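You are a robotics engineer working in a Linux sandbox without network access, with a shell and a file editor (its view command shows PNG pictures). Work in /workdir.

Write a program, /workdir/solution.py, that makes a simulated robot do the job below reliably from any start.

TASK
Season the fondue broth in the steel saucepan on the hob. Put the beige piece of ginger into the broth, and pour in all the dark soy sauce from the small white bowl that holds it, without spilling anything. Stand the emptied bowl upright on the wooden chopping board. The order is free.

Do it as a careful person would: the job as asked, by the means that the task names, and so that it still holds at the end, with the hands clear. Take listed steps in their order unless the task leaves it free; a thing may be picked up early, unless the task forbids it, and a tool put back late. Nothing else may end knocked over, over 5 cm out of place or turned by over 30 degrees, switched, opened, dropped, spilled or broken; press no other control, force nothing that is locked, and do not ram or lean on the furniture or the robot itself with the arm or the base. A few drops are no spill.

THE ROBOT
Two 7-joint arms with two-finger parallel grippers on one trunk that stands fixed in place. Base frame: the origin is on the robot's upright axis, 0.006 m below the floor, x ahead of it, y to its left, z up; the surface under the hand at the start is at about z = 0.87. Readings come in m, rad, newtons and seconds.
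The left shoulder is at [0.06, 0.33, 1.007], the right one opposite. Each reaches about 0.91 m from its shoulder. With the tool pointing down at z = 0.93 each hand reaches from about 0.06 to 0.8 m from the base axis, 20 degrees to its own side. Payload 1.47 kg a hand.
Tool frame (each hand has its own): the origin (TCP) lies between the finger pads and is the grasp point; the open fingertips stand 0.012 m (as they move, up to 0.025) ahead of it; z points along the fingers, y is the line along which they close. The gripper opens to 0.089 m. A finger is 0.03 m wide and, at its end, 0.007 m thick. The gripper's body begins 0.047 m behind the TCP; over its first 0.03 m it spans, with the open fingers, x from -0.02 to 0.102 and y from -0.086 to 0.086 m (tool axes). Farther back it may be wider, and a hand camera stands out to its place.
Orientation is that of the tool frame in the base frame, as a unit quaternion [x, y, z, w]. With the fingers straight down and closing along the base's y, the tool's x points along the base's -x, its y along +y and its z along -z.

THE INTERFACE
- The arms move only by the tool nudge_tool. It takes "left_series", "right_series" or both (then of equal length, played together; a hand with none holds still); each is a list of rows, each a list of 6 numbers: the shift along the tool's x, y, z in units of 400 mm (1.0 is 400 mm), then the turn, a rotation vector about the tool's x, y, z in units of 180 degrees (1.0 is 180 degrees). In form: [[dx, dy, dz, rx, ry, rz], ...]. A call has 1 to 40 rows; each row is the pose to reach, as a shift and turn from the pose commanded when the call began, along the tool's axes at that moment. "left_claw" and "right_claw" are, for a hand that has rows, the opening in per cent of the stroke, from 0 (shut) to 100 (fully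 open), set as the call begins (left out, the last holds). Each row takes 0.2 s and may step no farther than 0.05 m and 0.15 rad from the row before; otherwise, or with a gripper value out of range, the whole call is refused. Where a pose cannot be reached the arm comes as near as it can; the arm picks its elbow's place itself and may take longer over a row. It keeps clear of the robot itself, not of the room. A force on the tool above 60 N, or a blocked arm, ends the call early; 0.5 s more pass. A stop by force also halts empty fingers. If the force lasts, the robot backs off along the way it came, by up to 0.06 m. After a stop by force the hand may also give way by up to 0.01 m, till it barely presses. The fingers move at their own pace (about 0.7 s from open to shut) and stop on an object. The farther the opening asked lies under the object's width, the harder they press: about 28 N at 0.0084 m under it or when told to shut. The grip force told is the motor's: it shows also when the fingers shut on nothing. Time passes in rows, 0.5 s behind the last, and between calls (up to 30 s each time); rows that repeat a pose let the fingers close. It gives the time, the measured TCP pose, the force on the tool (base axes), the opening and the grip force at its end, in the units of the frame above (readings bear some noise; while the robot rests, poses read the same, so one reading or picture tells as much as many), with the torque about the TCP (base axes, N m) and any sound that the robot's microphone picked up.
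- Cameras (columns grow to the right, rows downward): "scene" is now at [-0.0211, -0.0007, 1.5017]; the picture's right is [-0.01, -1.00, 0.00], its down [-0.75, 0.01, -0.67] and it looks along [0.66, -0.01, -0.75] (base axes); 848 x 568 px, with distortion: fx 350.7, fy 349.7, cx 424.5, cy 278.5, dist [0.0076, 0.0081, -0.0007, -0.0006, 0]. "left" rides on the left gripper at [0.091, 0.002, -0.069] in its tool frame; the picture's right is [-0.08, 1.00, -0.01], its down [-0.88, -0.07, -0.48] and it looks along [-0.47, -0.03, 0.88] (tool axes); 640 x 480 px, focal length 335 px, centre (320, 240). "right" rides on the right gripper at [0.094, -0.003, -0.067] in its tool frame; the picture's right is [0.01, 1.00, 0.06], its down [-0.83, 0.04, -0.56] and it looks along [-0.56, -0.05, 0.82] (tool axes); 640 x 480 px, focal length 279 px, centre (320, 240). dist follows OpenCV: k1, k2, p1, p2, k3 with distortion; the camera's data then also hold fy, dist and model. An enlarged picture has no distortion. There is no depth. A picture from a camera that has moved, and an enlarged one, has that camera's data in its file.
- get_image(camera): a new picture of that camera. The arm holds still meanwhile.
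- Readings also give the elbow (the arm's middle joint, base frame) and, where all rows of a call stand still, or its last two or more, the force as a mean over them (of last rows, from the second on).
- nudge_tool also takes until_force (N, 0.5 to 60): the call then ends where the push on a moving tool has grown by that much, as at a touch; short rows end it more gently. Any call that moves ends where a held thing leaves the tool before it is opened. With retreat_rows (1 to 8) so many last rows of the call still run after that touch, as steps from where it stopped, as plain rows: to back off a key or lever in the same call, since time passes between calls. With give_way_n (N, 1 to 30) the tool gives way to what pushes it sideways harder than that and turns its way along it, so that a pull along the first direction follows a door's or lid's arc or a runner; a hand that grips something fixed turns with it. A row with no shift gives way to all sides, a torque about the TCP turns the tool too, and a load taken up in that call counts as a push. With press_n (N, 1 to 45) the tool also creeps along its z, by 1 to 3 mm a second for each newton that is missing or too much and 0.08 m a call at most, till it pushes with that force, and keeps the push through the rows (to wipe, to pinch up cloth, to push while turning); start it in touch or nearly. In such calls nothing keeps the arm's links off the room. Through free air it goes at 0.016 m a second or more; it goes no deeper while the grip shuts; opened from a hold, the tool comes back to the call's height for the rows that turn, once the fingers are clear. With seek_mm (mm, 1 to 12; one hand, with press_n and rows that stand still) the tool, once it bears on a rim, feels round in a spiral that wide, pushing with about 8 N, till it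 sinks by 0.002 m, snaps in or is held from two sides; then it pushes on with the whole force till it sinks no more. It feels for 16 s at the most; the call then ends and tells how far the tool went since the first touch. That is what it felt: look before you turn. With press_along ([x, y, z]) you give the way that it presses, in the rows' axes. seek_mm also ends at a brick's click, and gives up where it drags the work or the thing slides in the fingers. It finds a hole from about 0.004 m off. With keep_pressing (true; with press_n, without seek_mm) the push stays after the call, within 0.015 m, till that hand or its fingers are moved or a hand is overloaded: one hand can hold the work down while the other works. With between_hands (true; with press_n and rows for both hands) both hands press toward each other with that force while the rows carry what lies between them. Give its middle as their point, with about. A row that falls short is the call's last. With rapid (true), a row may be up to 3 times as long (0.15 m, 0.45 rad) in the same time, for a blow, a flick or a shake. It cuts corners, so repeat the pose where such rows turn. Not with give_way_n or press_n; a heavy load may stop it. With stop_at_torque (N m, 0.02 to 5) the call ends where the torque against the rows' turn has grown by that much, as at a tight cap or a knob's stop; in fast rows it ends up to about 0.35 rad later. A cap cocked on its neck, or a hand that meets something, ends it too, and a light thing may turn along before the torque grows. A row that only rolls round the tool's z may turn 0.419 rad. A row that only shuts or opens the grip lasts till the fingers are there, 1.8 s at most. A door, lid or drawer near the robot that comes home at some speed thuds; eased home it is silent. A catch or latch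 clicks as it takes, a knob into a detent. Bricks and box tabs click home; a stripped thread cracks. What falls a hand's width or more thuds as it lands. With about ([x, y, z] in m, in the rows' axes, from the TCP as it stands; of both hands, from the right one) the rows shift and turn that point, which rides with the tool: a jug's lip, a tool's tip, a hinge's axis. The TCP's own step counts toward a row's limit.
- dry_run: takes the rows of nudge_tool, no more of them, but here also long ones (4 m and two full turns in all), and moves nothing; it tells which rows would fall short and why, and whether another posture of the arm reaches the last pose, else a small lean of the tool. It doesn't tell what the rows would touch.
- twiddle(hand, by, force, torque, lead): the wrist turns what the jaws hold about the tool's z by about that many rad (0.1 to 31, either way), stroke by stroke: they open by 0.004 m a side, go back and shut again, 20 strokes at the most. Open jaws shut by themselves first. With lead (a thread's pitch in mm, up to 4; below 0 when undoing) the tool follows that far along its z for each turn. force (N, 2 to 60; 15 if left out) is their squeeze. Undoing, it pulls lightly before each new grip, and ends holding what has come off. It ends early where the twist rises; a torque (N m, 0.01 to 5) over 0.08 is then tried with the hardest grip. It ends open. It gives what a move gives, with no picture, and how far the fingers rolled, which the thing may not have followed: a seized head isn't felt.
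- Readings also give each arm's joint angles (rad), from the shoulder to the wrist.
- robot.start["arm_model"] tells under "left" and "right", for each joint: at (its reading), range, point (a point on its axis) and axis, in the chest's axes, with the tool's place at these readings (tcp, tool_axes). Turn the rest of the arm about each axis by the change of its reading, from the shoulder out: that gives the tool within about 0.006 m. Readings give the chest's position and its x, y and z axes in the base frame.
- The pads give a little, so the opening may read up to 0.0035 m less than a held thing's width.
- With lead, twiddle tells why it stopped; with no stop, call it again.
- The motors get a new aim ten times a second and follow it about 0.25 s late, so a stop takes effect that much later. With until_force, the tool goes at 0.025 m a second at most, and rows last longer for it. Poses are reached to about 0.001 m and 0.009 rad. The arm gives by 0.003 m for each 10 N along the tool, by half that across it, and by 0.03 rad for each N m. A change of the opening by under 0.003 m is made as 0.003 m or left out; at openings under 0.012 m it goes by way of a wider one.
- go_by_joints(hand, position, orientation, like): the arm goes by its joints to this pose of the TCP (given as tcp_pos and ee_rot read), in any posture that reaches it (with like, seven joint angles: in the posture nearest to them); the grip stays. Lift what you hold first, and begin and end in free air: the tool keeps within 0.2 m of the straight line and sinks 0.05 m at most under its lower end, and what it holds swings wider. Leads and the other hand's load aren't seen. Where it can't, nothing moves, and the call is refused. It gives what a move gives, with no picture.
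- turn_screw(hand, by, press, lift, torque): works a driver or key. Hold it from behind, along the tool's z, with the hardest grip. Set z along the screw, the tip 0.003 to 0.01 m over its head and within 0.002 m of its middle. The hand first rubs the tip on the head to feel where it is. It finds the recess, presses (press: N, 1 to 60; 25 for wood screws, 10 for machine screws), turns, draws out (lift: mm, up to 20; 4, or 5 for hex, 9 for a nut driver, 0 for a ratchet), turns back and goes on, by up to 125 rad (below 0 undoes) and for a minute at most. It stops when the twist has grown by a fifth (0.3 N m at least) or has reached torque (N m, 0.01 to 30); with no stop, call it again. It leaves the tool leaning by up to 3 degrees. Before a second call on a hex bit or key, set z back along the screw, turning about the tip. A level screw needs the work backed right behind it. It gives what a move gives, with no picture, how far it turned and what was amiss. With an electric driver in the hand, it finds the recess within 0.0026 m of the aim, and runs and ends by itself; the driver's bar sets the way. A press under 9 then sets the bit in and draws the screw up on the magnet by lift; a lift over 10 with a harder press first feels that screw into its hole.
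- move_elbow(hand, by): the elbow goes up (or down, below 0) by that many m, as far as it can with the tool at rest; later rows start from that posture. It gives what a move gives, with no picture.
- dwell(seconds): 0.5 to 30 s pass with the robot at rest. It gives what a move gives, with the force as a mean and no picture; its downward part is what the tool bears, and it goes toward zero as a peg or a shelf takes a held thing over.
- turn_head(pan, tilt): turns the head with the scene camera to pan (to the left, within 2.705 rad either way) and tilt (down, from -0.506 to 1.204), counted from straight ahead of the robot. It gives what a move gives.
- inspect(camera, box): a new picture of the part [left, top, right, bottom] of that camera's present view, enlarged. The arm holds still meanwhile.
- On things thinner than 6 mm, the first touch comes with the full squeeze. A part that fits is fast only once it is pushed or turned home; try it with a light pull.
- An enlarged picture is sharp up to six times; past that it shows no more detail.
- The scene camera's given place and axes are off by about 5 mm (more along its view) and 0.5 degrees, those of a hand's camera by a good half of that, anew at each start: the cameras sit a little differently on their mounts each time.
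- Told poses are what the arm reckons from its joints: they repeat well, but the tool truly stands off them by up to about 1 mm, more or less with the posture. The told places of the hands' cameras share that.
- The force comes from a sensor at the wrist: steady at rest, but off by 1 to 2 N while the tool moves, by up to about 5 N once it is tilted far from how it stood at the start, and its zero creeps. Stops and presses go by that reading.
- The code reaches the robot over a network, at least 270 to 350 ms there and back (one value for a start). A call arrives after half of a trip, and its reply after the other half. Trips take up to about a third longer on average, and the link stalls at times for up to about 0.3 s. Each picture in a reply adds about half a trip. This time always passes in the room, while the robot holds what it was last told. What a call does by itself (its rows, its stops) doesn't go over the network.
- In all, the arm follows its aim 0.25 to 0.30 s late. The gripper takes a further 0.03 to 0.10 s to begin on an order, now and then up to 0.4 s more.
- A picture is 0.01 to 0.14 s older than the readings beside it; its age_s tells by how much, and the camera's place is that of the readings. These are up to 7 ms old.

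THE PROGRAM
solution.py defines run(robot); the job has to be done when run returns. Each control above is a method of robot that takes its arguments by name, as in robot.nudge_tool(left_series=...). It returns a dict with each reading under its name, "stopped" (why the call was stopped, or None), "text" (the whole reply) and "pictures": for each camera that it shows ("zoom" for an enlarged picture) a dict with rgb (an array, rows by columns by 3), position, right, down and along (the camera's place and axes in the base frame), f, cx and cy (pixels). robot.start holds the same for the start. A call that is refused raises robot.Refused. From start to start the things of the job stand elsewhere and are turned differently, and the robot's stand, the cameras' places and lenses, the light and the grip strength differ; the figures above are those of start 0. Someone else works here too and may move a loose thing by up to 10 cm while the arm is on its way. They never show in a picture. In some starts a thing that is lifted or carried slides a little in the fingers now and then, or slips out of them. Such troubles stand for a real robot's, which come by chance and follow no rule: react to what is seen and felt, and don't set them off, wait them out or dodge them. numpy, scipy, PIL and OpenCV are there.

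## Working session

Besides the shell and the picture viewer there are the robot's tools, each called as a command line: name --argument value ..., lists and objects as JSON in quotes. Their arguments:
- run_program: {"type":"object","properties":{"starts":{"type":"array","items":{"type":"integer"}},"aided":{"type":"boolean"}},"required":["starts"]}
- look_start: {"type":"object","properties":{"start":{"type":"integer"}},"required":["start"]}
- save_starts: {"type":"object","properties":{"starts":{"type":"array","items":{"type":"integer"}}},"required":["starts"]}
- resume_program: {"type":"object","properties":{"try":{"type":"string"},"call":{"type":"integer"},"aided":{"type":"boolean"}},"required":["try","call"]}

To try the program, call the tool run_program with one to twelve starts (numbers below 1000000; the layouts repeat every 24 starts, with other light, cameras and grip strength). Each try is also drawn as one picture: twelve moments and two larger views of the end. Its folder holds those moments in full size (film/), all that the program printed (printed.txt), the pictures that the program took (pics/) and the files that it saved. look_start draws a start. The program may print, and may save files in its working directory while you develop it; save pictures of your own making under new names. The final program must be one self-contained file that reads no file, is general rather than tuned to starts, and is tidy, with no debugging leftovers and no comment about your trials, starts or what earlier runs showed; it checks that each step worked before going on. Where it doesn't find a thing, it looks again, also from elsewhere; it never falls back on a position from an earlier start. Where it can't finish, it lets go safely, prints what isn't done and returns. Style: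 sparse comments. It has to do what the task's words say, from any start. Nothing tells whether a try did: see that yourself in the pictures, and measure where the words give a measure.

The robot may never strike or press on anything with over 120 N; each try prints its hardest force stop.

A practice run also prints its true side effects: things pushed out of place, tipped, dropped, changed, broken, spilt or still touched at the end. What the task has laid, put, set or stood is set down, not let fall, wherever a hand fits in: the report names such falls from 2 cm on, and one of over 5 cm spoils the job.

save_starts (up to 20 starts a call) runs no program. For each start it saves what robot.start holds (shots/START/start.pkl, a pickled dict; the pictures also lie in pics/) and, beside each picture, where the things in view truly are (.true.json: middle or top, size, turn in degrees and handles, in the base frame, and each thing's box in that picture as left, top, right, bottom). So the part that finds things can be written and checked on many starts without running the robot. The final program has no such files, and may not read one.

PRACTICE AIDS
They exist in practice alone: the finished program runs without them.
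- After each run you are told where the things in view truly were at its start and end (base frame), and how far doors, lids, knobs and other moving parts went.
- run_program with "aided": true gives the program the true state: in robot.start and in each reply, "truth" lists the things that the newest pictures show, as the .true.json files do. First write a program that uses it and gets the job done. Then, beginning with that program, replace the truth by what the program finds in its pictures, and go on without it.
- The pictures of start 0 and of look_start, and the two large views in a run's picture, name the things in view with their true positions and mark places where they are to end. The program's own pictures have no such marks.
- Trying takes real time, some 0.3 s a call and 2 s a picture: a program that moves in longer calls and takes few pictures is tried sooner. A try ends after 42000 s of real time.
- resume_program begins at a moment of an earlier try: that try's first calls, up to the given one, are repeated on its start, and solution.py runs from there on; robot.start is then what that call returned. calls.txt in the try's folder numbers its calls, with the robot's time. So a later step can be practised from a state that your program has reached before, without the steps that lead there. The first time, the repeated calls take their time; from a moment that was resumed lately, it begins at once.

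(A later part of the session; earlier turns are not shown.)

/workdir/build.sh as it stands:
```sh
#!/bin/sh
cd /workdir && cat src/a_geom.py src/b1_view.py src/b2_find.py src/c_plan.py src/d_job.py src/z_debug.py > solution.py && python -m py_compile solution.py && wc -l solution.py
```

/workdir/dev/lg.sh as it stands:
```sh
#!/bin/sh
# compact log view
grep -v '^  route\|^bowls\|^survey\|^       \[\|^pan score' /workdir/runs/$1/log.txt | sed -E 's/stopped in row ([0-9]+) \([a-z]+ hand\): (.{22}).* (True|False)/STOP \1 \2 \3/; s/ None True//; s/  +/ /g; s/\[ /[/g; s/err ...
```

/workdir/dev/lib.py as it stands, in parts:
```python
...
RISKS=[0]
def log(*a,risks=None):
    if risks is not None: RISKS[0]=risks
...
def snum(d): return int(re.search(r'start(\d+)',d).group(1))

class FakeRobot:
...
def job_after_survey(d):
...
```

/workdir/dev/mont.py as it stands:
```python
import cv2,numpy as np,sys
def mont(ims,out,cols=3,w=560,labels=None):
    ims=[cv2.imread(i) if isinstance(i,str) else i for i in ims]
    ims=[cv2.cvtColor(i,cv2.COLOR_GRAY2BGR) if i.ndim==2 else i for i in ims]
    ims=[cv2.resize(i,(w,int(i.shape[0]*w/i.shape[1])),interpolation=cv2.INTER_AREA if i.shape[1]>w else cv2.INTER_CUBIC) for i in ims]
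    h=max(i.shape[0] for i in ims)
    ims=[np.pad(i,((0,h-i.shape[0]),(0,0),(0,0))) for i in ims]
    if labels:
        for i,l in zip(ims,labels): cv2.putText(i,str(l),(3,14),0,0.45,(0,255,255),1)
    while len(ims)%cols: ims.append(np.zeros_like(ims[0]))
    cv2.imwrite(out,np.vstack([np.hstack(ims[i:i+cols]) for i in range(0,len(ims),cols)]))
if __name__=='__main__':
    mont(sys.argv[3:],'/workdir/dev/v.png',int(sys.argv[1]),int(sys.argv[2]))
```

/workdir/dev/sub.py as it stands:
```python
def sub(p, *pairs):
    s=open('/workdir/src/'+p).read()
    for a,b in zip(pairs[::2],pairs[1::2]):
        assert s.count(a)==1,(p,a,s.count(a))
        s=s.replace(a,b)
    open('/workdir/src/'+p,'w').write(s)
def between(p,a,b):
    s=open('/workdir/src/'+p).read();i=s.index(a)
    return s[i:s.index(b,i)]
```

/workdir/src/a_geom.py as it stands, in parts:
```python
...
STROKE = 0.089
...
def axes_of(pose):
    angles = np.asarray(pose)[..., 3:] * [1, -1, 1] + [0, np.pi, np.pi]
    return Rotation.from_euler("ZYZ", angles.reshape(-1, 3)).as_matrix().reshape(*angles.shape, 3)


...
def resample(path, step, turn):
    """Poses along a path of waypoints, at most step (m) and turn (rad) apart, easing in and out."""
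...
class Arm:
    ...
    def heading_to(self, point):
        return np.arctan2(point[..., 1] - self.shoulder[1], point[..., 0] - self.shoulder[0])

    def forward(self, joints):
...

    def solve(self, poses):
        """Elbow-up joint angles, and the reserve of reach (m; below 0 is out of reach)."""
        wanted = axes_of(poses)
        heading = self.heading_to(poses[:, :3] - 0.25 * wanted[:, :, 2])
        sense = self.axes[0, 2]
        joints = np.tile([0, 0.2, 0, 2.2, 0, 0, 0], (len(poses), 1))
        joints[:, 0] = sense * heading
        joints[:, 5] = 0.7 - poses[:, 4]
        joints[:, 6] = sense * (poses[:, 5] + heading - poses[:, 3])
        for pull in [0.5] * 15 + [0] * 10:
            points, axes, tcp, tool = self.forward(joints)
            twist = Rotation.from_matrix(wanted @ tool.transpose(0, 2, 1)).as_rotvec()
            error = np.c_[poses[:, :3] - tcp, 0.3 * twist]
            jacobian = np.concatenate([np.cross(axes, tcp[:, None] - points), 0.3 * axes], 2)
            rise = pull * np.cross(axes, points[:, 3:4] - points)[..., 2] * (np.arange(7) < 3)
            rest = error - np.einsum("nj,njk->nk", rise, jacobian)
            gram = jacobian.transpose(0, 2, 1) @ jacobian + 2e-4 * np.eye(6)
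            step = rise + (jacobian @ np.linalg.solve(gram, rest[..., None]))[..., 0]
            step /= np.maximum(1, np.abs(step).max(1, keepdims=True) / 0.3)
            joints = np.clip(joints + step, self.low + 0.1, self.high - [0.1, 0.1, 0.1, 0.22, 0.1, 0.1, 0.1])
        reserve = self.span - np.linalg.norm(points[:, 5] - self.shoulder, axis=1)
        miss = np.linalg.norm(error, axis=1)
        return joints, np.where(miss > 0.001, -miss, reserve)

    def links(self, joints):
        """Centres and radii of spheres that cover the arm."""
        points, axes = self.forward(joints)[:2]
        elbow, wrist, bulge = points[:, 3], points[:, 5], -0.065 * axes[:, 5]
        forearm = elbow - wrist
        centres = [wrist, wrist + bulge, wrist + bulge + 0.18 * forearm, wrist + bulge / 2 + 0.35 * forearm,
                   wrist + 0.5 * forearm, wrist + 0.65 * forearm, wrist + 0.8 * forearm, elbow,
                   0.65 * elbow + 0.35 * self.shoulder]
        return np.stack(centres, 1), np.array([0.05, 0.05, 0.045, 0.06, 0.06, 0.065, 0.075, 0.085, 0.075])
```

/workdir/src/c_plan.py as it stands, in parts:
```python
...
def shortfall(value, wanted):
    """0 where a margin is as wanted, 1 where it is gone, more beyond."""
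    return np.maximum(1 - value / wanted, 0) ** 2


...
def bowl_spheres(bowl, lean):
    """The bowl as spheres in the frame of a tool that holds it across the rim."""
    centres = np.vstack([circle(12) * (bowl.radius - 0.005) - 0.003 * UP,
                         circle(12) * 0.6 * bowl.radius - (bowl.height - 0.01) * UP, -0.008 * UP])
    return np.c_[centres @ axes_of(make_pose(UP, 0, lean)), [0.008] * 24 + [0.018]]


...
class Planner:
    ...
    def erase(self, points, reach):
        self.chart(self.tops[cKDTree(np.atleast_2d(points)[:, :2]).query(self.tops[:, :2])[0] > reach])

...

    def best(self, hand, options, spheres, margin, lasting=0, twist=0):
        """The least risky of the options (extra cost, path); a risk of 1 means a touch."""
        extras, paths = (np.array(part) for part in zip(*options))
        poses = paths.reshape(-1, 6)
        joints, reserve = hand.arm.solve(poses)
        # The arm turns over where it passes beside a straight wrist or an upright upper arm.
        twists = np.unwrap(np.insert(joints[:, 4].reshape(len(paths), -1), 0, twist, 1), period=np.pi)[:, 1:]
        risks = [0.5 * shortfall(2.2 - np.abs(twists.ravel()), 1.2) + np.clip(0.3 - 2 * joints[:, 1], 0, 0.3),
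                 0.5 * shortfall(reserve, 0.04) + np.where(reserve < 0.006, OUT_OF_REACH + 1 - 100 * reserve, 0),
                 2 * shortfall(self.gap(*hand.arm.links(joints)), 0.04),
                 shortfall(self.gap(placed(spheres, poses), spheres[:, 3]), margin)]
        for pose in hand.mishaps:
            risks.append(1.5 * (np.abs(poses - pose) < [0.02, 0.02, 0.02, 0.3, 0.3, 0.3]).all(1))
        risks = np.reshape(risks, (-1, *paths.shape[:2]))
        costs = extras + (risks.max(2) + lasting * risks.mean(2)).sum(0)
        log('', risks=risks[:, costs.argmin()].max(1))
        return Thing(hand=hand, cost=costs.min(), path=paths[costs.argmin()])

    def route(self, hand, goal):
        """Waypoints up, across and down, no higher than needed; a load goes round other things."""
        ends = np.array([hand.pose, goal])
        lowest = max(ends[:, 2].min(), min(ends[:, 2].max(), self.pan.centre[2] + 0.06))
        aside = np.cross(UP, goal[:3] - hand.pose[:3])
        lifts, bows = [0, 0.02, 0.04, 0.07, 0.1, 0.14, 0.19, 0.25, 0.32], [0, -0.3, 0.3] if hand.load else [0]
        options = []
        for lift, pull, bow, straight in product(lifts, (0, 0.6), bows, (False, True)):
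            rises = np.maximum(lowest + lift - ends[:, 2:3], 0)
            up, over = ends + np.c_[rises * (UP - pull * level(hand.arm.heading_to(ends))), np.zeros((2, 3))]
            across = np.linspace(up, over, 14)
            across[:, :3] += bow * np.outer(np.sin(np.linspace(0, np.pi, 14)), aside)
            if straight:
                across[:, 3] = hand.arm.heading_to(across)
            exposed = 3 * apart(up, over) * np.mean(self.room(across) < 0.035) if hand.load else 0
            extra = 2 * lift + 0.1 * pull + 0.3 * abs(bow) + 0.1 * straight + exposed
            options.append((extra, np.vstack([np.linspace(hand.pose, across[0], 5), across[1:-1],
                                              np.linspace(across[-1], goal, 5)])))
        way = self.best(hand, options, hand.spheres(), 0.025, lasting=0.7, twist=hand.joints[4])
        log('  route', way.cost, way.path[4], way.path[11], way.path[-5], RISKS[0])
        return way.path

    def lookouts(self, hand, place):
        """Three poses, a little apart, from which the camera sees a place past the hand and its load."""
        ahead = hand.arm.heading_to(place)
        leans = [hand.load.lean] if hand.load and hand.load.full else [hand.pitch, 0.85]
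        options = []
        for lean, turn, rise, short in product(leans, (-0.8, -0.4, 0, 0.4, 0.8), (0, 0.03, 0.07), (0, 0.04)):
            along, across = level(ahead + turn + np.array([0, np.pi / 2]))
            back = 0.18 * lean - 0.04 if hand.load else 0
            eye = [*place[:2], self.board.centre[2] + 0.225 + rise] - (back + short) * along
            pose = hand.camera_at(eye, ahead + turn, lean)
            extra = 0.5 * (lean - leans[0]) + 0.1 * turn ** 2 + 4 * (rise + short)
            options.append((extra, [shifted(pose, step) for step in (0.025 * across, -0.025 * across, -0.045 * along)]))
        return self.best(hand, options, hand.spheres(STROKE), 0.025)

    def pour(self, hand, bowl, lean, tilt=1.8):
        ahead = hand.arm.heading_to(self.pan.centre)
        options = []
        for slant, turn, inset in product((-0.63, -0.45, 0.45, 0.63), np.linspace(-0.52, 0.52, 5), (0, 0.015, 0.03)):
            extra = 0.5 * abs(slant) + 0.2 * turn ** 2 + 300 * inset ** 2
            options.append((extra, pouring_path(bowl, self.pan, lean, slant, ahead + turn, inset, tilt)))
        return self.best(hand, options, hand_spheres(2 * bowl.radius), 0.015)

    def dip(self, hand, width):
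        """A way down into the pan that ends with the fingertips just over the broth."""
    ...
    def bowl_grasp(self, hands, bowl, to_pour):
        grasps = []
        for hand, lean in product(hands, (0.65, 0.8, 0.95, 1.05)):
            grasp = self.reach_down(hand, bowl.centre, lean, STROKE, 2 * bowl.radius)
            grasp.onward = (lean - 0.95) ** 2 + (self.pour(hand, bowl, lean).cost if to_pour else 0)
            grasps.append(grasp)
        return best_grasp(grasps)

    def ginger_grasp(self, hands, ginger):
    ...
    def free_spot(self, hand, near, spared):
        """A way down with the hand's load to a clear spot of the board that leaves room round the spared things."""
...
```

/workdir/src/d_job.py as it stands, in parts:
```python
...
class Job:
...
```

View /workdir/runs/011_start70/film.png

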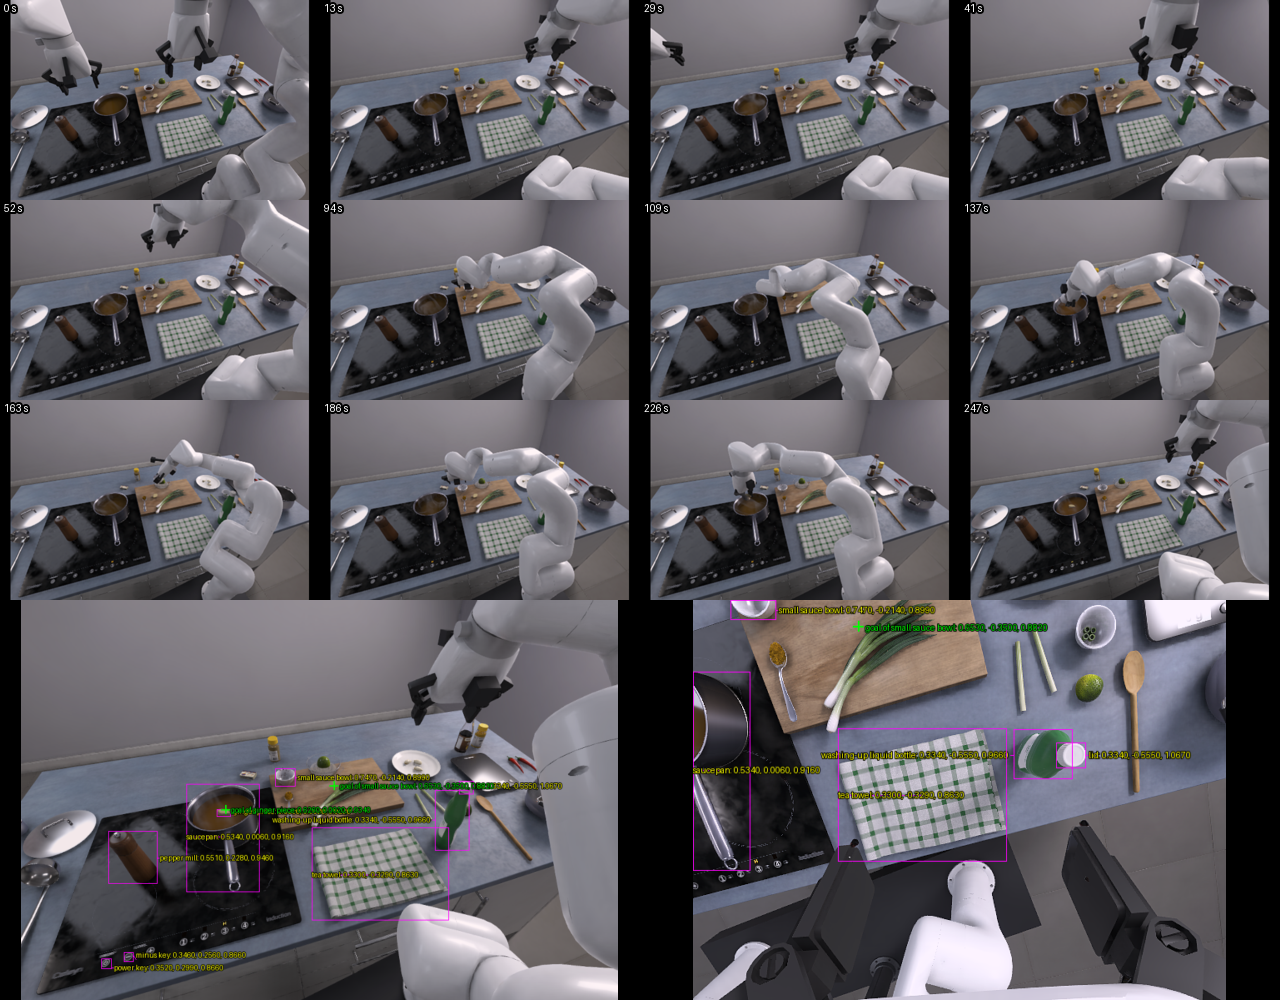

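```bash
cd /workdir && cat > dev/q.sh <<'EOF'
#!/bin/sh
/workdir/dev/lg.sh $1 | grep '^ [LR]' | tail -n +19 | sed -E 's/ e\[.*\] w / w/; s/ \[[-0-9.]*, .* q / q/' | cut -c1-150
EOF
chmod +x dev/q.sh; for s in 58 70 50; do echo $s; dev/q.sh 011_start$s; done; head -c 1500 runs/011_start50/calls.txt
```

```text
58
 R [0.637 -0.202 1.301 0. 0.58 0. ] 5 w0.0888 q[0.3 0.1 0. 1.1 -0.2 1.3 0.3] 
 R [0.34 -0.42 1.28 -0.3 0.42 0. ] 13 w0.0888 q[0.1 -0.8 -0.2 1.9 -0.2 1.6 0.2] 
 R [0.557 0.059 1.003 -0.208 0.544 0. ] 19 w0.0888 q[0.3 0.4 0.6 1.6 -0.8 1. 1.4] 
 R [0.547 0.01 1.003 -0.208 0.544 0. ] 5 w0.0888 q[0.2 0.2 0.6 1.8 -0.7 0.9 1.4] 
 R [0.508 0.044 1.003 -0.208 0.544 0. ] 5 w0.0888 q[0.3 0.2 0.6 1.8 -0.7 1. 1.5] 
 R [0.586 0.026 0.969 0.594 1.05 0. ] 14 w0.0888 q[-0.1 0.3 0.7 1.9 -2.5 0.1 2.3] 
 R [0.34 -0.42 1.28 -0.3 0.42 0. ] 20 w0.0888 q[-2.1 0.9 2.8 1.8 -0.7 1.9 0.7] 
 R [0.34 -0.42 1.28 -0.3 0.42 0. ] 8 w0.0888 q[0.2 -0.8 -0.2 1.8 -0.3 1.6 0.3] 
 R [0.586 0.026 0.969 0.594 1.05 0. ] 19 w0.0888 q[-0.6 0.6 1.2 2. -2.3 0.3 1.8] 
 R [0.586 0.026 0.909 0.594 1.05 0. ] 14 w0.0888 q[-0.5 0.7 1.2 2.1 -2.5 0.4 1.9] 
 R [0.586 0.026 0.909 0.594 1.05 0. ] 4 w0.066 q[-0.5 0.7 1.2 2. -2.5 0.4 1.9] 
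 R [0.586 0.026 0.969 0.594 1.05 0. ] 9 w0.066 q[-0.6 0.6 1.2 2. -2.3 0.3 1.8] 
 R [0.763 -0.171 1.018 0.202 1.05 -0. ] 19 w0.066 q[-0.6 0.6 0.9 1.7 -1.8 0.2 1.4] 
 R [0.766 -0.174 1.017 0.197 1.05 -0. ] 4 w0.066 q[-0.6 0.6 0.9 1.7 -1.8 0.2 1.4] 
 R [0.773 -0.168 0.992 0.197 0.614 0.381] 12 w0.066 q[-0.5 0.8 1. 1.5 -1. 0.7 1. ] 
 R [0.793 -0.165 0.992 0.197 0.393 1.263] 24 w0.066 q[-0.2 0.9 0.9 1. -0.8 1.1 1.6] 
 R [0.801 -0.178 0.995 0.197 0.557 2.192] 24 w0.066 q[-0.3 0.8 0.8 1.3 -0.7 0.8 2.6] 
 R [0.793 -0.188 1.006 0.197 0.866 2.552] 12 w0.066 q[-0.2 0.5 0.4 1.7 -0.7 0.1 3.1] 
 R [0.766 -0.174 1.017 0.197 1.05 -0. ] 32 w0.066 q[-0.3 0.5 0.5 1.7 -1.8 0.1 1.5] 
 R [0.518 0.103 1.003 -0.182 0.544 0. ] 29 w0.0652 q[0.3 0.5 0.8 1.6 -0.9 1.2 1.5] 
 R [0.509 0.053 1.003 -0.182 0.544 0. ] 6 w0.0652 q[0.1 0.3 0.8 1.8 -0.8 1. 1.5] 
 R [0.469 0.086 1.003 -0.182 0.544 0. ] 6 w0.0652 q[0.1 0.3 0.9 1.8 -0.9 1.1 1.6] 
 R [0.606 0.068 0.969 0.892 1.05 0. ] 17 w0.0643 q[-0.4 0.7 1. 1.8 -2.1 -0. 1.4] 
 R [0.606 0.068 0.897 0.892 1.05 0. ] 22 w0.0643 q[-0.4 1. 1.1 1.8 -2.4 0.1 1.5] 
 R [0.605 0.069 0.915 0.892 1.05 0. ] 4 w0.0884 q[-0.4 1. 1.1 1.8 -2.4 0.1 1.5] 
 R [0.605 0.069 0.976 0.892 1.05 0. ] 7 w0.0884 q[-0.4 0.7 1. 1.8 -2.1 -0. 1.4] 
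 R [0.34 -0.42 1.28 -0.3 0.42 0. ] 20 w0.0884 q[-0.7 -0.2 0.3 1.3 -3. -1.7 3. ] 
 R [0.34 -0.42 1.28 -0.3 0.42 0. ] 8 w0.0884 q[0.2 -0.8 -0.2 1.9 -0.3 1.6 0.3] 
 R [0.563 0.088 1.003 0.232 0.544 0. ] 19 w0.0884 q[0.5 0.3 0.3 1.7 -0.6 0.7 0.9] 
 R [0.575 0.039 1.003 0.232 0.544 0. ] 5 w0.0884 q[0.4 0.2 0.3 1.9 -0.5 0.6 0.8] 
 R [0.525 0.053 1.003 0.232 0.544 0. ] 5 w0.0884 q[0.4 0.1 0.4 2. -0.5 0.6 0.9] 
 R [0.34 -0.42 1.28 -0.3 0.42 0. ] 18 w0.0884 q[0.2 -0.8 -0.2 1.9 -0.3 1.6 0.3] 
 L [0.716 0.271 1.001 -0.127 0.468 0. ] 16 w0.0888 q[0.2 0.3 -0.2 1.7 0.1 0.6 -0.1] 
 L [0.71 0.222 1.001 -0.127 0.468 0. ] 5 w0.0888 q[0.3 0.3 -0.2 1.7 0.1 0.6 0. ] 
 L [0.668 0.252 1.001 -0.127 0.468 0. ] 5 w0.0888 q[0.3 0.2 -0.2 1.9 0.1 0.6 -0. ] 
 L [0.756 0.242 0.956 -0.128 0.2 0. ] 7 w0.07 q[0.2 0.7 -0.2 1.1 0.1 1.1 -0.1] 
 L [0.756 0.242 0.906 -0.128 0.2 0. ] 12 w0.07 q[0.2 0.7 -0.2 1.2 0.2 1. -0.1] 
 L [0.756 0.242 0.906 -0.128 0.2 0. ] 4 w0.0472 q[0.3 0.7 -0.2 1.3 0.2 1. -0.1] 
 L [0.756 0.242 0.956 -0.128 0.2 0. ] 8 w0.0472 q[0.2 0.7 -0.2 1.1 0.1 1.1 -0.1] 
 L [0.779 -0.169 1.019 -0.607 0.93 0. ] 31 w0.0472 q[0.6 1.1 0.1 0.7 -0.1 0.4 0. ] 
 L [0.764 -0.16 1.017 -0.608 0.93 0. ] 4 w0.0472 q[0.6 0.9 0.1 1. -0.1 0.3 0.1] 
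 L [0.764 -0.16 0.961 -0.608 0.93 0. ] 13 w0.0472 q[0.6 1. 0. 1. -0.1 0.2 0.1] 
 L [0.764 -0.16 0.961 -0.608 0.93 0. ] 4 w0.062 q[0.6 1. 0.1 1. -0.1 0.2 0.1] 
 L [0.764 -0.16 1.017 -0.608 0.93 0. ] 7 w0.062 q[0.6 0.9 0. 1. -0.1 0.3 0.1] 
 L [0.764 -0.16 1.017 -0.608 0.93 0. ] 4 w0.0888 q[0.6 0.9 0.1 1. -0.1 0.3 0.1] 
 L [0.747 -0.148 1.037 -0.608 0.93 0. ] 4 w0.0888 q[0.6 0.8 0.1 1.1 -0.1 0.3 0. ] 
 L [0.34 0.42 1.28 0.3 0.42 0. ] 22 w0.0888 q[0.5 -0.8 -0.3 1.8 -0.4 1.7 0.4] 
70
 R [0.635 -0.201 1.295 0. 0.58 0. ] 5 w0.0889 q[0.3 0.1 0. 1.2 -0.2 1.3 0.3] 
 R [0.34 -0.42 1.28 -0.3 0.42 0. ] 13 w0.0889 q[0.1 -0.7 -0.2 1.9 -0.2 1.6 0.2] 
 R [0.707 -0.216 0.996 -0.284 0.608 0. ] 16 w0.0889 q[0.2 0.3 0.1 1.8 -0.6 0.6 0.9] 
 R [0.693 -0.264 0.996 -0.284 0.608 0. ] 5 w0.0889 q[0.1 0.2 0. 1.9 -0.5 0.5 0.8] 
 R [0.657 -0.227 0.996 -0.284 0.608 0. ] 5 w0.0889 q[0.2 0.1 0.1 2. -0.6 0.6 1. ] 
 R [0.73 -0.252 0.973 -0.934 0.95 0. ] 12 w0.0889 q[0.4 0.5 -0.1 1.5 -1. 1. 1.8] 
 R [0.73 -0.252 0.913 -0.934 0.95 0. ] 14 w0.0889 q[0.4 0.6 -0.1 1.6 -1.1 1. 2. ] 
 R [0.73 -0.252 0.913 -0.934 0.95 0. ] 4 w0.0661 q[0.4 0.6 -0.1 1.6 -1.1 1. 2. ] 
 R [0.73 -0.252 0.973 -0.934 0.95 0. ] 9 w0.0661 q[0.4 0.5 -0.1 1.5 -1. 1. 1.8] 
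 R [0.595 -0.008 1.02 0.792 0.95 -0. ] 22 w0.0651 q[-0.7 0.4 1.2 2.1 -0.9 -0.1 0.4] 
 R [0.598 -0.006 1.019 0.791 0.95 -0. ] 4 w0.0651 q[-0.7 0.4 1.2 2.1 -0.9 -0. 0.4] 
 R [0.601 0.005 0.993 0.791 0.522 0.443] 12 w0.0651 q[-0.5 0.5 1.2 1.9 -0.6 0.6 0.6] 
 R [0.618 0.02 0.992 0.791 0.37 1.441] 25 w0.0648 q[-0.2 0.5 0.9 1.6 -0.5 0.9 1.5] 
 R [0.631 0.01 0.994 0.791 0.62 2.309] 24 w0.0648 q[-0.2 0.4 0.8 1.9 -0.2 0.4 2.1] 
 R [0.628 -0.002 1.016 0.791 0.951 2.594] 11 w0.0648 q[-0.5 0.4 1.1 2.1 -0. -0.1 2.2] 
 R [0.598 -0.006 1.019 0.791 0.95 -0. ] 33 w0.0648 q[-0.7 0.4 1.2 2.1 -0.9 -0.1 0.4] 
 R [0.662 -0.284 0.996 0.963 0.608 0. ] 21 w0.0648 q[-1.2 1. 1.6 1.8 -0.7 0.9 -0.6] 
 R [0.703 -0.312 0.996 0.963 0.608 0. ] 6 w0.0648 q[-1.1 1. 1.5 1.6 -0.7 1. -0.6] 
 R [0.657 -0.335 0.996 0.963 0.608 0. ] 6 w0.0648 q[-1.3 1. 1.6 1.8 -0.7 0.9 -0.6] 
 R [0.743 -0.217 0.973 0.163 0.95 0. ] 13 w0.0644 q[-0.1 0.4 0.1 1.8 -1.6 -0.1 1.5] 
 R [0.743 -0.217 0.901 0.163 0.95 0. ] 22 w0.0644 q[-0.3 0.6 0.4 1.7 -2.2 0. 1.9] 
 R [0.744 -0.217 0.918 0.163 0.95 0. ] 4 w0.0886 q[-0.3 0.6 0.4 1.7 -2.2 0. 1.9] 
 R [0.744 -0.217 0.978 0.163 0.95 0. ] 7 w0.0886 q[-0.1 0.4 0.1 1.8 -1.6 -0.1 1.5] 
 R [0.72 -0.182 0.996 -0.237 0.608 0. ] 11 w0.0886 q[-0.2 0.4 0.6 1.7 -0.8 0.7 1. ] 
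 R [0.708 -0.231 0.996 -0.237 0.608 0. ] 5 w0.0886 q[-0.3 0.3 0.6 1.8 -0.8 0.6 1. ] 
 R [0.67 -0.196 0.996 -0.237 0.608 0. ] 5 w0.0886 q[-0.3 0.2 0.6 1.9 -0.8 0.6 1. ] 
 R [0.661 -0.237 0.991 -0.293 0.85 0. ] 6 w0.0886 q[-0.3 0.1 0.5 2.1 -1.3 0.4 1.5] 
 R [0.646 -0.285 0.991 -0.293 0.85 0. ] 5 w0.0886 q[-0.3 0. 0.4 2.2 -1.3 0.3 1.5] 
 R [0.611 -0.248 0.991 -0.293 0.85 0. ] 5 w0.0886 q[-0.3 -0.1 0.4 2.3 -1.2 0.3 1.5] 
 R [0.657 -0.264 0.96 -1.461 0. 0. ] 20 w0.0577 q[-0.3 0.5 0.5 1.4 -0.2 1.3 1.7] 
 R [0.657 -0.264 0.91 -1.461 0. 0. ] 12 w0.0577 q[-0.2 0.5 0.5 1.6 -0.2 1.1 1.7] 
 R [0.657 -0.264 0.91 -1.461 0. 0. ] 4 w0.0304 q[-0.2 0.5 0.5 1.5 -0.2 1.1 1.7] 
 R [0.657 -0.264 0.96 -1.461 0. 0. ] 8 w0.0304 q[-0.2 0.5 0.5 1.5 -0.2 1.2 1.7] 
 R [0.63 0.005 1.018 0.531 0.18 0. ] 23 w0.0301 q[0. 0.7 0.8 1.2 -0.5 1.3 0.3] 
 R [0.626 0.001 1.021 0.529 0.18 0. ] 4 w0.0301 q[-0. 0.6 0.9 1.3 -0.5 1.3 0.3] 
 R [0.626 0.001 0.959 0.529 0.18 0. ] 14 w0.0301 q[-0.1 0.7 0.8 1.4 -0.6 1.1 0.3] 
 R [0.626 0.001 0.959 0.529 0.18 0. ] 4 w0.0455 q[-0.1 0.7 0.9 1.4 -0.6 1.1 0.3] 
 R [0.626 0.001 1.021 0.529 0.18 0. ] 7 w0.0455 q[-0. 0.6 0.9 1.3 -0.5 1.3 0.3] 
 R [0.626 0.001 1.021 0.529 0.18 0. ] 4 w0.0889 q[-0. 0.6 0.9 1.3 -0.5 1.3 0.3] 
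 R [0.609 -0.01 1.041 0.529 0.18 0. ] 4 w0.0889 q[-0.1 0.6 0.9 1.3 -0.5 1.3 0.3] 
 R [0.34 -0.42 1.28 -0.3 0.42 0. ] 17 w0.0889 q[-0.7 -0.7 0.1 1.9 0.2 1.6 -0.2] 
50
 R [0.632 -0.205 1.298 0. 0.58 0. ] 5 w0.0888 q[0.2 0.1 0. 1.2 -0.2 1.3 0.3] 
 R [0.34 -0.42 1.28 -0.3 0.42 0. ] 13 w0.0888 q[0.1 -0.7 -0.2 1.9 -0.2 1.6 0.2] 
 R [0.692 -0.136 0.982 -0.167 0.461 0. ] 17 w0.0888 q[0.3 0.4 0.1 1.7 -0.4 0.8 0.8] 
 R [0.683 -0.186 0.982 -0.167 0.461 0. ] 5 w0.0888 q[0.2 0.3 0.1 1.8 -0.4 0.7 0.7] 
 R [0.643 -0.154 0.982 -0.167 0.461 0. ] 5 w0.0888 q[0.2 0.2 0.1 1.9 -0.4 0.7 0.8] 
 R [0.738 -0.167 0.947 0.236 0.95 0. ] 11 w0.0888 q[0.4 0.5 -0.4 1.9 -0.8 -0.3 0.8] 
 R [0.738 -0.167 0.887 0.236 0.95 0. ] 14 w0.0888 q[0.5 0.7 -0.5 1.9 -0.6 -0.5 0.7] 
 R [0.738 -0.167 0.887 0.236 0.95 0. ] 4 w0.0637 q[0.6 0.7 -0.5 1.9 -0.6 -0.4 0.7] 
 R [0.738 -0.167 0.947 0.236 0.95 0. ] 9 w0.0637 q[0.4 0.5 -0.4 1.9 -0.7 -0.3 0.8] 
 R [0.562 0.027 0.988 0.595 0.95 -0. ] 21 w0.0637 q[1.2 0.2 -0.8 2.2 -0.8 -0.3 0.8] 
 R [0.556 0.034 0.992 0.337 0.95 -0. ] 6 w0.0637 q[1.9 0.4 -1.3 2.3 -0.4 -0.2 0.8] 
 R [0.563 0.043 0.966 0.337 0.522 0.443] 12 w0.0637 q[1.4 0.3 -0.7 2. 0. 0.5 0.8] 
 R [0.585 0.048 0.966 0.337 0.37 1.441] 25 w0.0637 q[1.4 0.5 -0.8 1.7 0.4 0.8 1.5] 
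 R [0.592 0.034 0.97 0.337 0.62 2.309] 24 w0.0637 q[1.6 0.5 -1. 1.9 0.5 0.4 2.3] 
 R [0.584 0.025 0.992 0.337 0.951 2.594] 11 w0.0637 q[1.7 0.4 -1. 2.2 0.7 -0.2 2.4] 
 R [0.556 0.034 0.992 0.337 0.95 -0. ] 33 w0.0637 q[1.9 0.4 -1.3 2.3 -0.4 -0.2 0.9] 
 R [0.657 -0.115 0.982 -0.587 0.461 0. ] 15 w0.0629 q[1.2 0.6 -1. 1.6 0.1 0.9 0.9] 
 R [0.629 -0.156 0.982 -0.587 0.461 0. ] 6 w0.0629 q[1.3 0.4 -1.1 1.8 -0. 0.8 1. ] 
 R [0.606 -0.111 0.982 -0.587 0.461 0. ] 6 w0.0629 q[1.5 0.4 -1.1 1.8 -0. 0.9 1. ] 
 R [0.721 -0.187 0.947 0.082 0.95 0. ] 14 w0.0621 q[0.7 0.5 -0.5 2.1 -0.1 -0.3 0.4] 
 R [0.721 -0.187 0.875 0.082 0.95 0. ] 22 w0.0621 q[0.7 0.6 -0.5 2.1 -0.1 -0.4 0.4] 
 R [0.722 -0.187 0.893 0.082 0.95 0. ] 4 w0.0888 q[0.7 0.6 -0.5 2.1 -0.1 -0.4 0.4] 
 R [0.722 -0.187 0.953 0.082 0.95 0. ] 7 w0.0888 q[0.7 0.4 -0.6 2.1 -0.1 -0.3 0.4] 
 R [0.666 -0.196 0.982 0.613 0.461 0. ] 12 w0.0888 q[-0.4 0.3 0.6 1.9 0.1 0.6 -0.5] 
 R [0.695 -0.236 0.982 0.613 0.461 0. ] 5 w0.0888 q[-0.4 0.4 0.6 1.8 0.1 0.7 -0.6] 
 R [0.644 -0.242 0.982 0.613 0.461 0. ] 5 w0.0888 q[-0.5 0.2 0.6 2. 0.2 0.6 -0.7] 
 R [0.636 -0.198 0.971 -0.22 0.85 0. ] 13 w0.0888 q[-0. 0.1 0.3 2.2 -1.3 0.4 1.6] 
 R [0.625 -0.247 0.971 -0.22 0.85 0. ] 5 w0.0888 q[-0.1 0. 0.2 2.2 -1.4 0.3 1.6] 
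 R [0.587 -0.212 0.971 -0.22 0.85 0. ] 5 w0.0888 q[-0. -0.1 0.3 2.3 -1.4 0.3 1.7] 
 R [0.637 -0.225 0.934 1.576 0. 0. ] 25 w0.0581 q[0.1 0.4 0. 1.6 -0. 1.2 -1.4] 
 R [0.637 -0.225 0.884 1.576 0. 0. ] 12 w0.0581 q[0.1 0.5 0. 1.7 -0. 1. -1.4] 
 R [0.637 -0.225 0.884 1.576 0. 0. ] 4 w0.0297 q[0.1 0.5 0. 1.7 -0. 1. -1.4] 
 R [0.637 -0.225 0.934 1.576 0. 0. ] 8 w0.0297 q[0.1 0.4 0. 1.6 -0. 1.1 -1.4] 
 R [0.589 0.03 0.994 0.597 0.18 0. ] 22 w0.0297 q[0.6 0.4 -0. 1.4 0. 1.1 -0. ] 
 R [0.592 0.03 0.994 0.595 0.18 0. ] 4 w0.0297 q[0.6 0.4 -0. 1.4 0. 1.1 -0. ] 
 R [0.592 0.03 0.934 0.595 0.18 0. ] 13 w0.0297 q[0.6 0.5 -0. 1.5 0. 0.9 -0. ] 
 R [0.592 0.03 0.934 0.595 0.18 0. ] 4 w0.0448 q[0.6 0.5 -0. 1.5 0. 0.9 -0. ] 
 R [0.592 0.03 0.994 0.595 0.18 0. ] 7 w0.0448 q[0.6 0.4 -0. 1.4 -0. 1.1 0. ] 
 R [0.592 0.03 0.994 0.595 0.18 0. ] 4 w0.0888 q[0.6 0.4 -0. 1.4 0. 1.1 -0. ] 
 R [0.576 0.019 1.014 0.595 0.18 0. ] 4 w0.0888 q[0.6 0.4 -0. 1.5 0. 1.1 0. ] 
 R [0.34 -0.42 1.28 -0.3 0.42 0. ] 18 w0.0888 q[0.3 -0.8 -0.2 1.9 -0.3 1.6 0.3] 
1 4.2 s go_by_joints
2 6.7 s nudge_tool
3 11.0 s go_by_joints
4 13.5 s nudge_tool
5 16.2 s nudge_tool
6 16.5 s get_image
7 18.6 s nudge_tool
8 19.0 s get_image
9 21.1 s nudge_tool
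10 21.4 s get_image
11 23.7 s nudge_tool
12 24.0 s get_image
13 26.3 s nudge_tool
14 26.6 s get_image
15 28.7 s nudge_tool
16 29.1 s get_image
17 31.2 s nudge_tool
18 31.5 s get_image
19 33.6 s nudge_tool
20 33.9 s get_image
21 37.6 s nudge_tool
22 41.1 s nudge_tool
23 41.5 s get_image
24 43.5 s nudge_tool
25 43.9 s get_image
26 46.0 s nudge_tool
27 46.3 s get_image
28 48.6 s nudge_tool
29 49.0 s get_image
30 51.2 s nudge_tool
31 51.6 s get_image
32 53.6 s nudge_tool
33 54.0 s get_image
34 56.1 s nudge_tool
35 56.4 s get_image
36 58.5 s nudge_tool
37 58.8 s get_image
38 62.5 s nudge_tool
39 88.6 s nudge_tool
40 89.0 s get_image
41 91.2 s nudge_tool
42 91.5 s get_image
43 93.8 s nudge_tool
44 94.1 s get_image
45 101.3 s nudge_tool
46 101.7 s get_image
47 105.8 s nudge_tool
48 106.1 s get_image
49 108.6 s nudge_tool
50 111.3 s nudge_tool
51 117.8 s nudge_tool
52 118.2 s get_image
53 121.3 s nudge_tool
54 121.7 s dry_run
55 124.9 s nudge_tool
56 130.8 s nudge_tool
57 136.5 s nudge_tool
58 139.6 s nudge_tool
59 142.9 s dwell
60 150.6 s nudge_tool
61 150.9 s get_image
62 156.2 s nudge_tool
63 156.5 s get_image
64 159.6 s nudge_tool
65 160.0 s get_image
66 163.1 s nudge_tool
67 163.5 s get_image
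68 170.3 s nudge_tool
69 174.9 s nudge_tool
70 176.6 s nudge_tool
71 178.8 s nudge_tool
72 182.6 s nudge_tool
7
```

```bash
cd /workdir/dev && cat > t24.py <<'EOF'
from lib import *
np.set_printoptions(precision=2)
arr=lambda s:np.array(s.split(),float)
def moves(d):
    J=Job(FakeRobot(snum(d)));last={};way=None;out=[]
    for l in open(f'../runs/{d}/log.txt'):
        if l.startswith('  route'): way=[arr(x) for x in re.findall(r'\[(.*?)\]',l)[:3]]
        if l.startswith('  move'):
            h=l.split()[1];p=arr(re.search(r'\[(.*?)\]',l).group(1));q=arr(re.search(r' q \[(.*?)\]',l).group(1))
            if h in last and way is not None and np.abs(p-last[h][0]).sum()>0.2: out.append((J.hands[h=='right'].arm,last[h][1],[last[h][0],*way,p],q))
            last[h]=(p,q);way=None
    return out
M=sum((moves(d) for d in sys.argv[1:]),[]);print(len(M))
def follow(arm,q,path,W,damp,n=2,rw=0.3):
    q=q[None].copy()
    for pose in np.vstack([path[:1],resample(path,0.02,0.06)]):
        for _ in range(n):
            points,axes,tcp,tool=arm.forward(q)
            e=np.c_[pose[:3]-tcp,rw*Rotation.from_matrix(axes_of(pose)@tool.transpose(0,2,1)).as_rotvec()][0]
            Jm=np.concatenate([np.cross(axes,tcp[:,None]-points),rw*axes],2)[0]
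            q=np.clip(q+(W[:,None]*Jm)@np.linalg.solve(Jm.T@(W[:,None]*Jm)+damp*np.eye(6),e),arm.low,arm.high)
    return q[0]
for W,damp in ((np.ones(7),2e-4),(np.ones(7),2e-5),(np.array([1,1,1,1,2,2,2.]),2e-4),(np.array([2,2,2,2,1,1,1.]),2e-4)):
    E=np.array([follow(a,q,p,W,damp)-q1 for a,q,p,q1 in M]);print(W,damp,np.percentile(np.abs(E).max(1),[25,50,75,90,100]))
    if damp==2e-5:
        for e,(a,q,p,q1) in zip(E,M):
            if np.abs(e).max()>0.3: print('   ',q,q1,q1+e)
EOF
python t24.py 011_start50 011_start58 011_start70 011_start71
```

```text
47
[1. 1. 1. 1. 1. 1. 1.] 0.0002 [0.05 0.06 0.07 0.08 3.1 ]
[1. 1. 1. 1. 1. 1. 1.] 2e-05 [0.05 0.06 0.06 0.09 3.06]
    [-0.1  0.3  0.7  1.9 -2.5  0.1  2.3] [-2.1  0.9  2.8  1.8 -0.7  1.9  0.7] [ 0.4  -0.79 -0.26  1.85 -0.37  1.67  0.36]
    [ 0.2 -0.8 -0.2  1.8 -0.3  1.6  0.3] [-0.6  0.6  1.2  2.  -2.3  0.3  1.8] [-1.96 -0.37  2.4   2.25 -0.47 -0.52  0.57]
    [ 2.   0.4 -1.8  2.4 -0.4  0.1  1. ] [ 2.4  0.7 -3.   1.9  0.2  1.6 -0.2] [ 2.74  0.73 -3.05  1.87  0.05  1.58 -0.06]
[1. 1. 1. 1. 2. 2. 2.] 0.0002 [0.06 0.1  0.16 0.3  3.66]
[2. 2. 2. 2. 1. 1. 1.] 0.0002 [0.07 0.1  0.19 0.33 3.12]
```

```bash
cd /workdir && python - <<'EOF'
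import sys;sys.path.insert(0,'dev')
from sub import *
sub('a_geom.py',between('a_geom.py','    def solve(','    def links('),
'''    def steer(self, joints, poses, pulls):
        """Steps toward the poses by the least joint motion, pulling the elbow up; also gives the reserve of reach."""
        wanted = axes_of(poses)
        for pull in pulls:
            points, axes, tcp, tool = self.forward(joints)
            twist = Rotation.from_matrix(wanted @ tool.transpose(0, 2, 1)).as_rotvec()
            error = np.c_[poses[:, :3] - tcp, 0.3 * twist]
            jacobian = np.concatenate([np.cross(axes, tcp[:, None] - points), 0.3 * axes], 2)
            rise = pull * np.cross(axes, points[:, 3:4] - points)[..., 2] * (np.arange(7) < 3)
            rest = error - np.einsum("nj,njk->nk", rise, jacobian)
            gram = jacobian.transpose(0, 2, 1) @ jacobian + 2e-4 * np.eye(6)
            step = rise + (jacobian @ np.linalg.solve(gram, rest[..., None]))[..., 0]
            step /= np.maximum(1, np.abs(step).max(1, keepdims=True) / 0.3)
            joints = np.clip(joints + step, self.low + 0.1, self.high - [0.1, 0.1, 0.1, 0.22, 0.1, 0.1, 0.1])
        reserve = self.span - np.linalg.norm(points[:, 5] - self.shoulder, axis=1)
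        miss = np.linalg.norm(error, axis=1)
        return joints, np.where(miss > 0.001, -miss, reserve)

    def solve(self, poses):
        """Elbow-up joint angles."""
        heading = self.heading_to(poses[:, :3] - 0.25 * axes_of(poses)[:, :, 2])
        sense = self.axes[0, 2]
        joints = np.tile([0, 0.2, 0, 2.2, 0, 0, 0], (len(poses), 1))
        joints[:, 0] = sense * heading
        joints[:, 5] = 0.7 - poses[:, 4]
        joints[:, 6] = sense * (poses[:, 5] + heading - poses[:, 3])
        return self.steer(joints, poses, [0.5] * 15 + [0] * 5)[0]

    def follow(self, paths, start=None):
        """Joint angles and reserve of reach (m; below 0 is out of reach) at all poses of the paths."""
        joints = self.solve(paths[:, 0]) if start is None else np.tile(start, (len(paths), 1))
        postures, reserves = [], []
        for poses in paths.transpose(1, 0, 2):
            joints, reserve = self.steer(joints, poses, [0] * 5)
            postures.append(joints)
            reserves.append(reserve)
        return np.stack(postures, 1).reshape(-1, 7), np.stack(reserves, 1).ravel()

''')
sub('c_plan.py',"lasting=0, twist=0):","lasting=0, start=None):",
between('c_plan.py','        joints, reserve = hand.arm.solve(poses)','                 0.5 * shortfall(reserve'),
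'''        joints, reserve = hand.arm.follow(paths, start)
        risks = [0.8 * np.tanh((np.abs(joints[:, [2, 4]] / 1.7) ** 3).sum(1)),
''',
"twist=hand.joints[4]","start=hand.joints",
"extra = 0.5 * (lean - leans[0]) + 0.1 * turn ** 2","extra = 0.5 * (lean - leans[0]) + 0.3 * turn ** 2",
"for lift, pull, bow, straight in product(lifts, (0, 0.6), bows, (False, True)):","for lift, pull, bow, straight in product(lifts, (0, 0.6), bows, SWINGS):",
"""            if straight:
                across[:, 3] = hand.arm.heading_to(across)""","""            if straight is not None:
                across[:, 3] = hand.arm.heading_to(across) + straight""",
"0.1 * straight + exposed","0.02 * (straight is not None) + exposed")
EOF
cd dev; cat > t25.py <<'EOF'
from lib import *
import lib
np.set_printoptions(precision=1)
lib.SWINGS=eval(sys.argv[1])
for d in sys.argv[2:]:
    J=job_after_survey('../runs/'+d);Q=[];C=[];t0=time.time()
    for h in J.hands: h.state=dict(h.state);h.state[h.name+'_joint angles']=h.arm.solve(h.rest[None])[0]
    def play(h,path):
        q,r=h.arm.follow(resample([h.pose,*path],0.02,0.06)[None],h.joints);h.state[h.name+'_joint angles']=q[-1];h.pose=path[-1];Q.append(np.abs(q[-1,[2,4]]).max())
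        if r.min()<0: print('SHORT',r.min())
    def go(h,p):
        for o in J.hands:
            if o is not h and not np.allclose(o.pose,o.rest): play(o,J.plan.route(o,o.rest))
        play(h,J.plan.route(h,p));C.append(RISKS[0][1:4])
    def look(h,c):
        for p in J.plan.lookouts(h,c).path: go(h,p)
    b=J.leads['bowl'][0];J.plan.erase(b.centre,b.radius+0.014)
    g=J.plan.bowl_grasp(J.hands,b,True);h=g.hand;look(h,b.centre)
    go(h,g.path[0]);h.load=Thing(spheres=bowl_spheres(b,g.path[0,4]),lean=g.path[0,4],full=False,height=b.height,opening=STROKE)
    P=J.plan.pour(h,b,g.path[0,4]).path;go(h,P[0]);play(h,P);play(h,P[::-1]);w=J.plan.free_spot(h,b.centre,J.leads['ginger'][:1])
    look(h,w.path[-1]);go(h,w.path[0]);h.load=None;look(h,w.path[-1])
    G=J.leads['ginger'][0];J.plan.erase(G.centre+G.shape,0.01);g=J.plan.ginger_grasp(J.hands,G);h=g.hand;look(h,G.centre)
    go(h,g.path[0]);h.load=Thing(spheres=np.array([[0,0,0.016,0.02]]));go(h,J.plan.dip(h,0.03).path[0]);h.load=None;go(h,h.rest)
    print(d,' '.join(f'{q:.1f}' for q in Q),np.max(C,0),round(time.time()-t0))
EOF
R="008_start13 008_start5 $(cd ../runs; ls -d 009*)"; (python t25.py "(None,0)" $R > a.txt 2>&1 & python t25.py "(None,0,-0.4,0.4)" $R > b.txt 2>&1; wait); cat a.txt b.txt
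```

```text
SHORT -0.002754688183702068
008_start13 0.7 0.7 0.7 0.3 1.0 0.9 1.0 0.3 0.3 0.3 0.5 0.3 0.3 0.3 0.4 0.4 0.4 0.4 0.3 0.2 0.3 [22.  0.  0.] 5
008_start5 0.5 0.5 0.5 0.8 0.4 2.6 0.3 0.3 0.2 0.3 0.2 0.1 0.1 0.1 0.1 0.2 0.1 0.3 0.1 0.3 [0. 0. 0.] 5
009_start48 0.4 0.4 0.4 0.6 0.4 0.0 0.5 0.5 0.5 0.6 0.6 0.5 0.5 0.5 0.0 0.3 0.2 0.3 0.5 0.5 0.1 [0.2 0.  0. ] 6
009_start50 0.4 0.4 0.4 0.6 0.5 0.2 0.6 0.6 0.5 0.6 0.7 0.5 0.5 0.5 0.0 0.4 0.4 0.4 0.2 0.5 0.0 [0.1 0.  0. ] 6
SHORT -0.0013982777870056751
SHORT -0.0010680586519830903
009_start51 0.4 0.4 0.5 0.5 0.5 0.3 0.3 0.4 0.4 0.4 0.4 0.4 0.4 0.4 0.4 0.4 0.4 0.4 0.4 0.0 [0. 0. 0.] 7
SHORT -0.006006731613993389
SHORT -0.0031037838903338268
009_start52 0.4 0.4 0.4 0.5 0.5 1.4 0.4 0.5 0.5 0.6 0.5 0.5 0.5 0.5 0.2 0.5 0.4 0.4 0.4 0.3 0.2 [0.1 0.  0. ] 8
009_start55 0.4 0.5 0.4 0.8 0.6 0.3 0.5 0.5 0.5 0.5 0.5 0.4 0.4 0.4 0.1 0.2 0.1 0.1 0.3 0.0 0.3 [0. 0. 0.] 8
SHORT -0.003462246989126936
009_start57 0.4 0.4 0.5 0.5 0.5 0.0 0.1 0.0 0.0 0.0 0.0 0.0 0.0 0.0 0.3 0.5 0.5 0.5 0.3 0.6 0.0 [0. 0. 0.] 7
SHORT -0.0011771862893161134
009_start58 0.6 0.6 0.6 0.5 0.6 1.1 0.7 0.7 0.7 0.8 0.7 0.4 0.5 0.5 0.0 0.3 0.2 0.3 0.2 0.4 0.2 [0.1 0.  0. ] 8
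009_start62 0.4 0.4 0.5 0.5 0.5 1.2 0.5 0.5 0.5 0.5 0.6 0.5 0.6 0.6 0.6 0.5 0.5 0.4 0.7 0.1 [0. 0. 0.] 8
009_start67 0.6 0.6 0.6 0.7 0.0 0.7 0.1 0.3 0.3 0.3 0.3 0.2 0.3 0.3 0.2 0.2 0.2 0.2 0.2 0.5 0.2 [0.1 0.  0. ] 5
009_start68 0.4 0.4 0.4 0.6 0.2 0.1 0.2 0.2 0.2 0.2 0.3 0.2 0.2 0.2 0.2 0.5 0.5 0.5 0.3 0.6 0.0 [0. 0. 0.] 6
SHORT -0.0018045247428486798
SHORT -0.0023554651894880023
009_start70 0.3 0.3 0.4 0.7 0.3 1.2 0.4 0.2 0.2 0.2 0.2 0.2 0.2 0.2 0.2 0.2 0.2 0.3 0.6 0.0 [0. 0. 0.] 8
SHORT -0.0014937381389656624
SHORT -0.002157865614386542
009_start71 0.5 0.4 0.5 0.6 0.6 2.6 0.5 0.5 0.4 0.5 0.6 0.4 0.4 0.5 0.1 0.4 0.3 0.3 0.2 0.5 0.0 [0.1 0.  0. ] 7
SHORT -0.001082627336546744
008_start13 0.2 0.2 0.3 0.2 0.9 0.9 1.0 0.1 0.1 0.1 0.4 0.1 0.1 0.0 0.3 0.4 0.4 0.4 0.3 0.2 0.3 [0. 0. 0.] 7
008_start5 0.1 0.1 0.1 0.5 0.1 0.6 0.1 0.1 0.1 0.1 0.4 0.2 0.2 0.2 0.4 0.5 0.4 0.2 0.2 0.2 [0. 0. 0.] 7
009_start48 0.4 0.4 0.4 0.6 0.4 0.0 0.5 0.5 0.5 0.6 0.6 0.5 0.5 0.5 0.0 0.3 0.2 0.3 0.5 0.5 0.1 [0.2 0.  0. ] 10
009_start50 0.4 0.4 0.4 0.6 0.5 0.2 0.6 0.6 0.5 0.6 0.7 0.5 0.5 0.5 0.0 0.4 0.4 0.4 0.2 0.5 0.0 [0.1 0.  0. ] 8
009_start51 0.0 0.0 0.0 0.1 0.1 0.2 0.1 0.1 0.1 0.1 0.1 0.1 0.1 0.1 0.1 0.1 0.1 0.1 0.0 0.2 [0. 0. 0.] 10
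009_start52 0.1 0.1 0.1 0.2 0.2 0.0 0.2 0.1 0.1 0.1 0.1 0.1 0.1 0.1 0.4 0.5 0.4 0.4 0.4 0.3 0.2 [0.1 0.  0. ] 12
009_start55 0.1 0.1 0.1 0.4 0.3 0.4 0.3 0.1 0.1 0.1 0.1 0.1 0.1 0.1 0.3 0.2 0.1 0.1 0.3 0.0 0.3 [0. 0. 0.] 12
009_start57 0.0 0.0 0.0 0.0 0.1 0.1 0.1 0.0 0.0 0.0 0.0 0.0 0.0 0.0 0.3 0.5 0.5 0.5 0.3 0.6 0.0 [0. 0. 0.] 11
009_start58 0.2 0.1 0.2 0.1 0.3 0.9 0.3 0.4 0.4 0.4 0.4 0.3 0.3 0.3 0.1 0.3 0.2 0.3 0.2 0.4 0.2 [0.1 0.  0. ] 10
009_start62 0.4 0.4 0.5 0.5 0.5 1.2 0.5 0.5 0.5 0.5 0.6 0.5 0.6 0.6 0.6 0.5 0.5 0.1 0.5 0.0 [0. 0. 0.] 11
009_start67 0.2 0.2 0.2 0.6 0.3 0.3 0.2 0.1 0.1 0.1 0.2 0.2 0.1 0.2 0.4 0.2 0.2 0.2 0.2 0.5 0.2 [0.1 0.  0. ] 7
009_start68 0.1 0.0 0.0 0.2 0.1 0.3 0.2 0.1 0.1 0.1 0.2 0.1 0.1 0.1 0.3 0.5 0.5 0.5 0.3 0.6 0.0 [0. 0. 0.] 9
009_start70 0.3 0.3 0.4 0.5 0.0 0.6 0.1 0.1 0.1 0.0 0.0 0.1 0.1 0.0 0.1 0.1 0.1 0.0 0.3 0.1 [0. 0. 0.] 11
009_start71 0.1 0.1 0.1 0.1 0.2 0.7 0.2 0.2 0.2 0.2 0.3 0.2 0.2 0.2 0.2 0.4 0.3 0.3 0.2 0.5 0.0 [0.1 0.  0. ] 9
```

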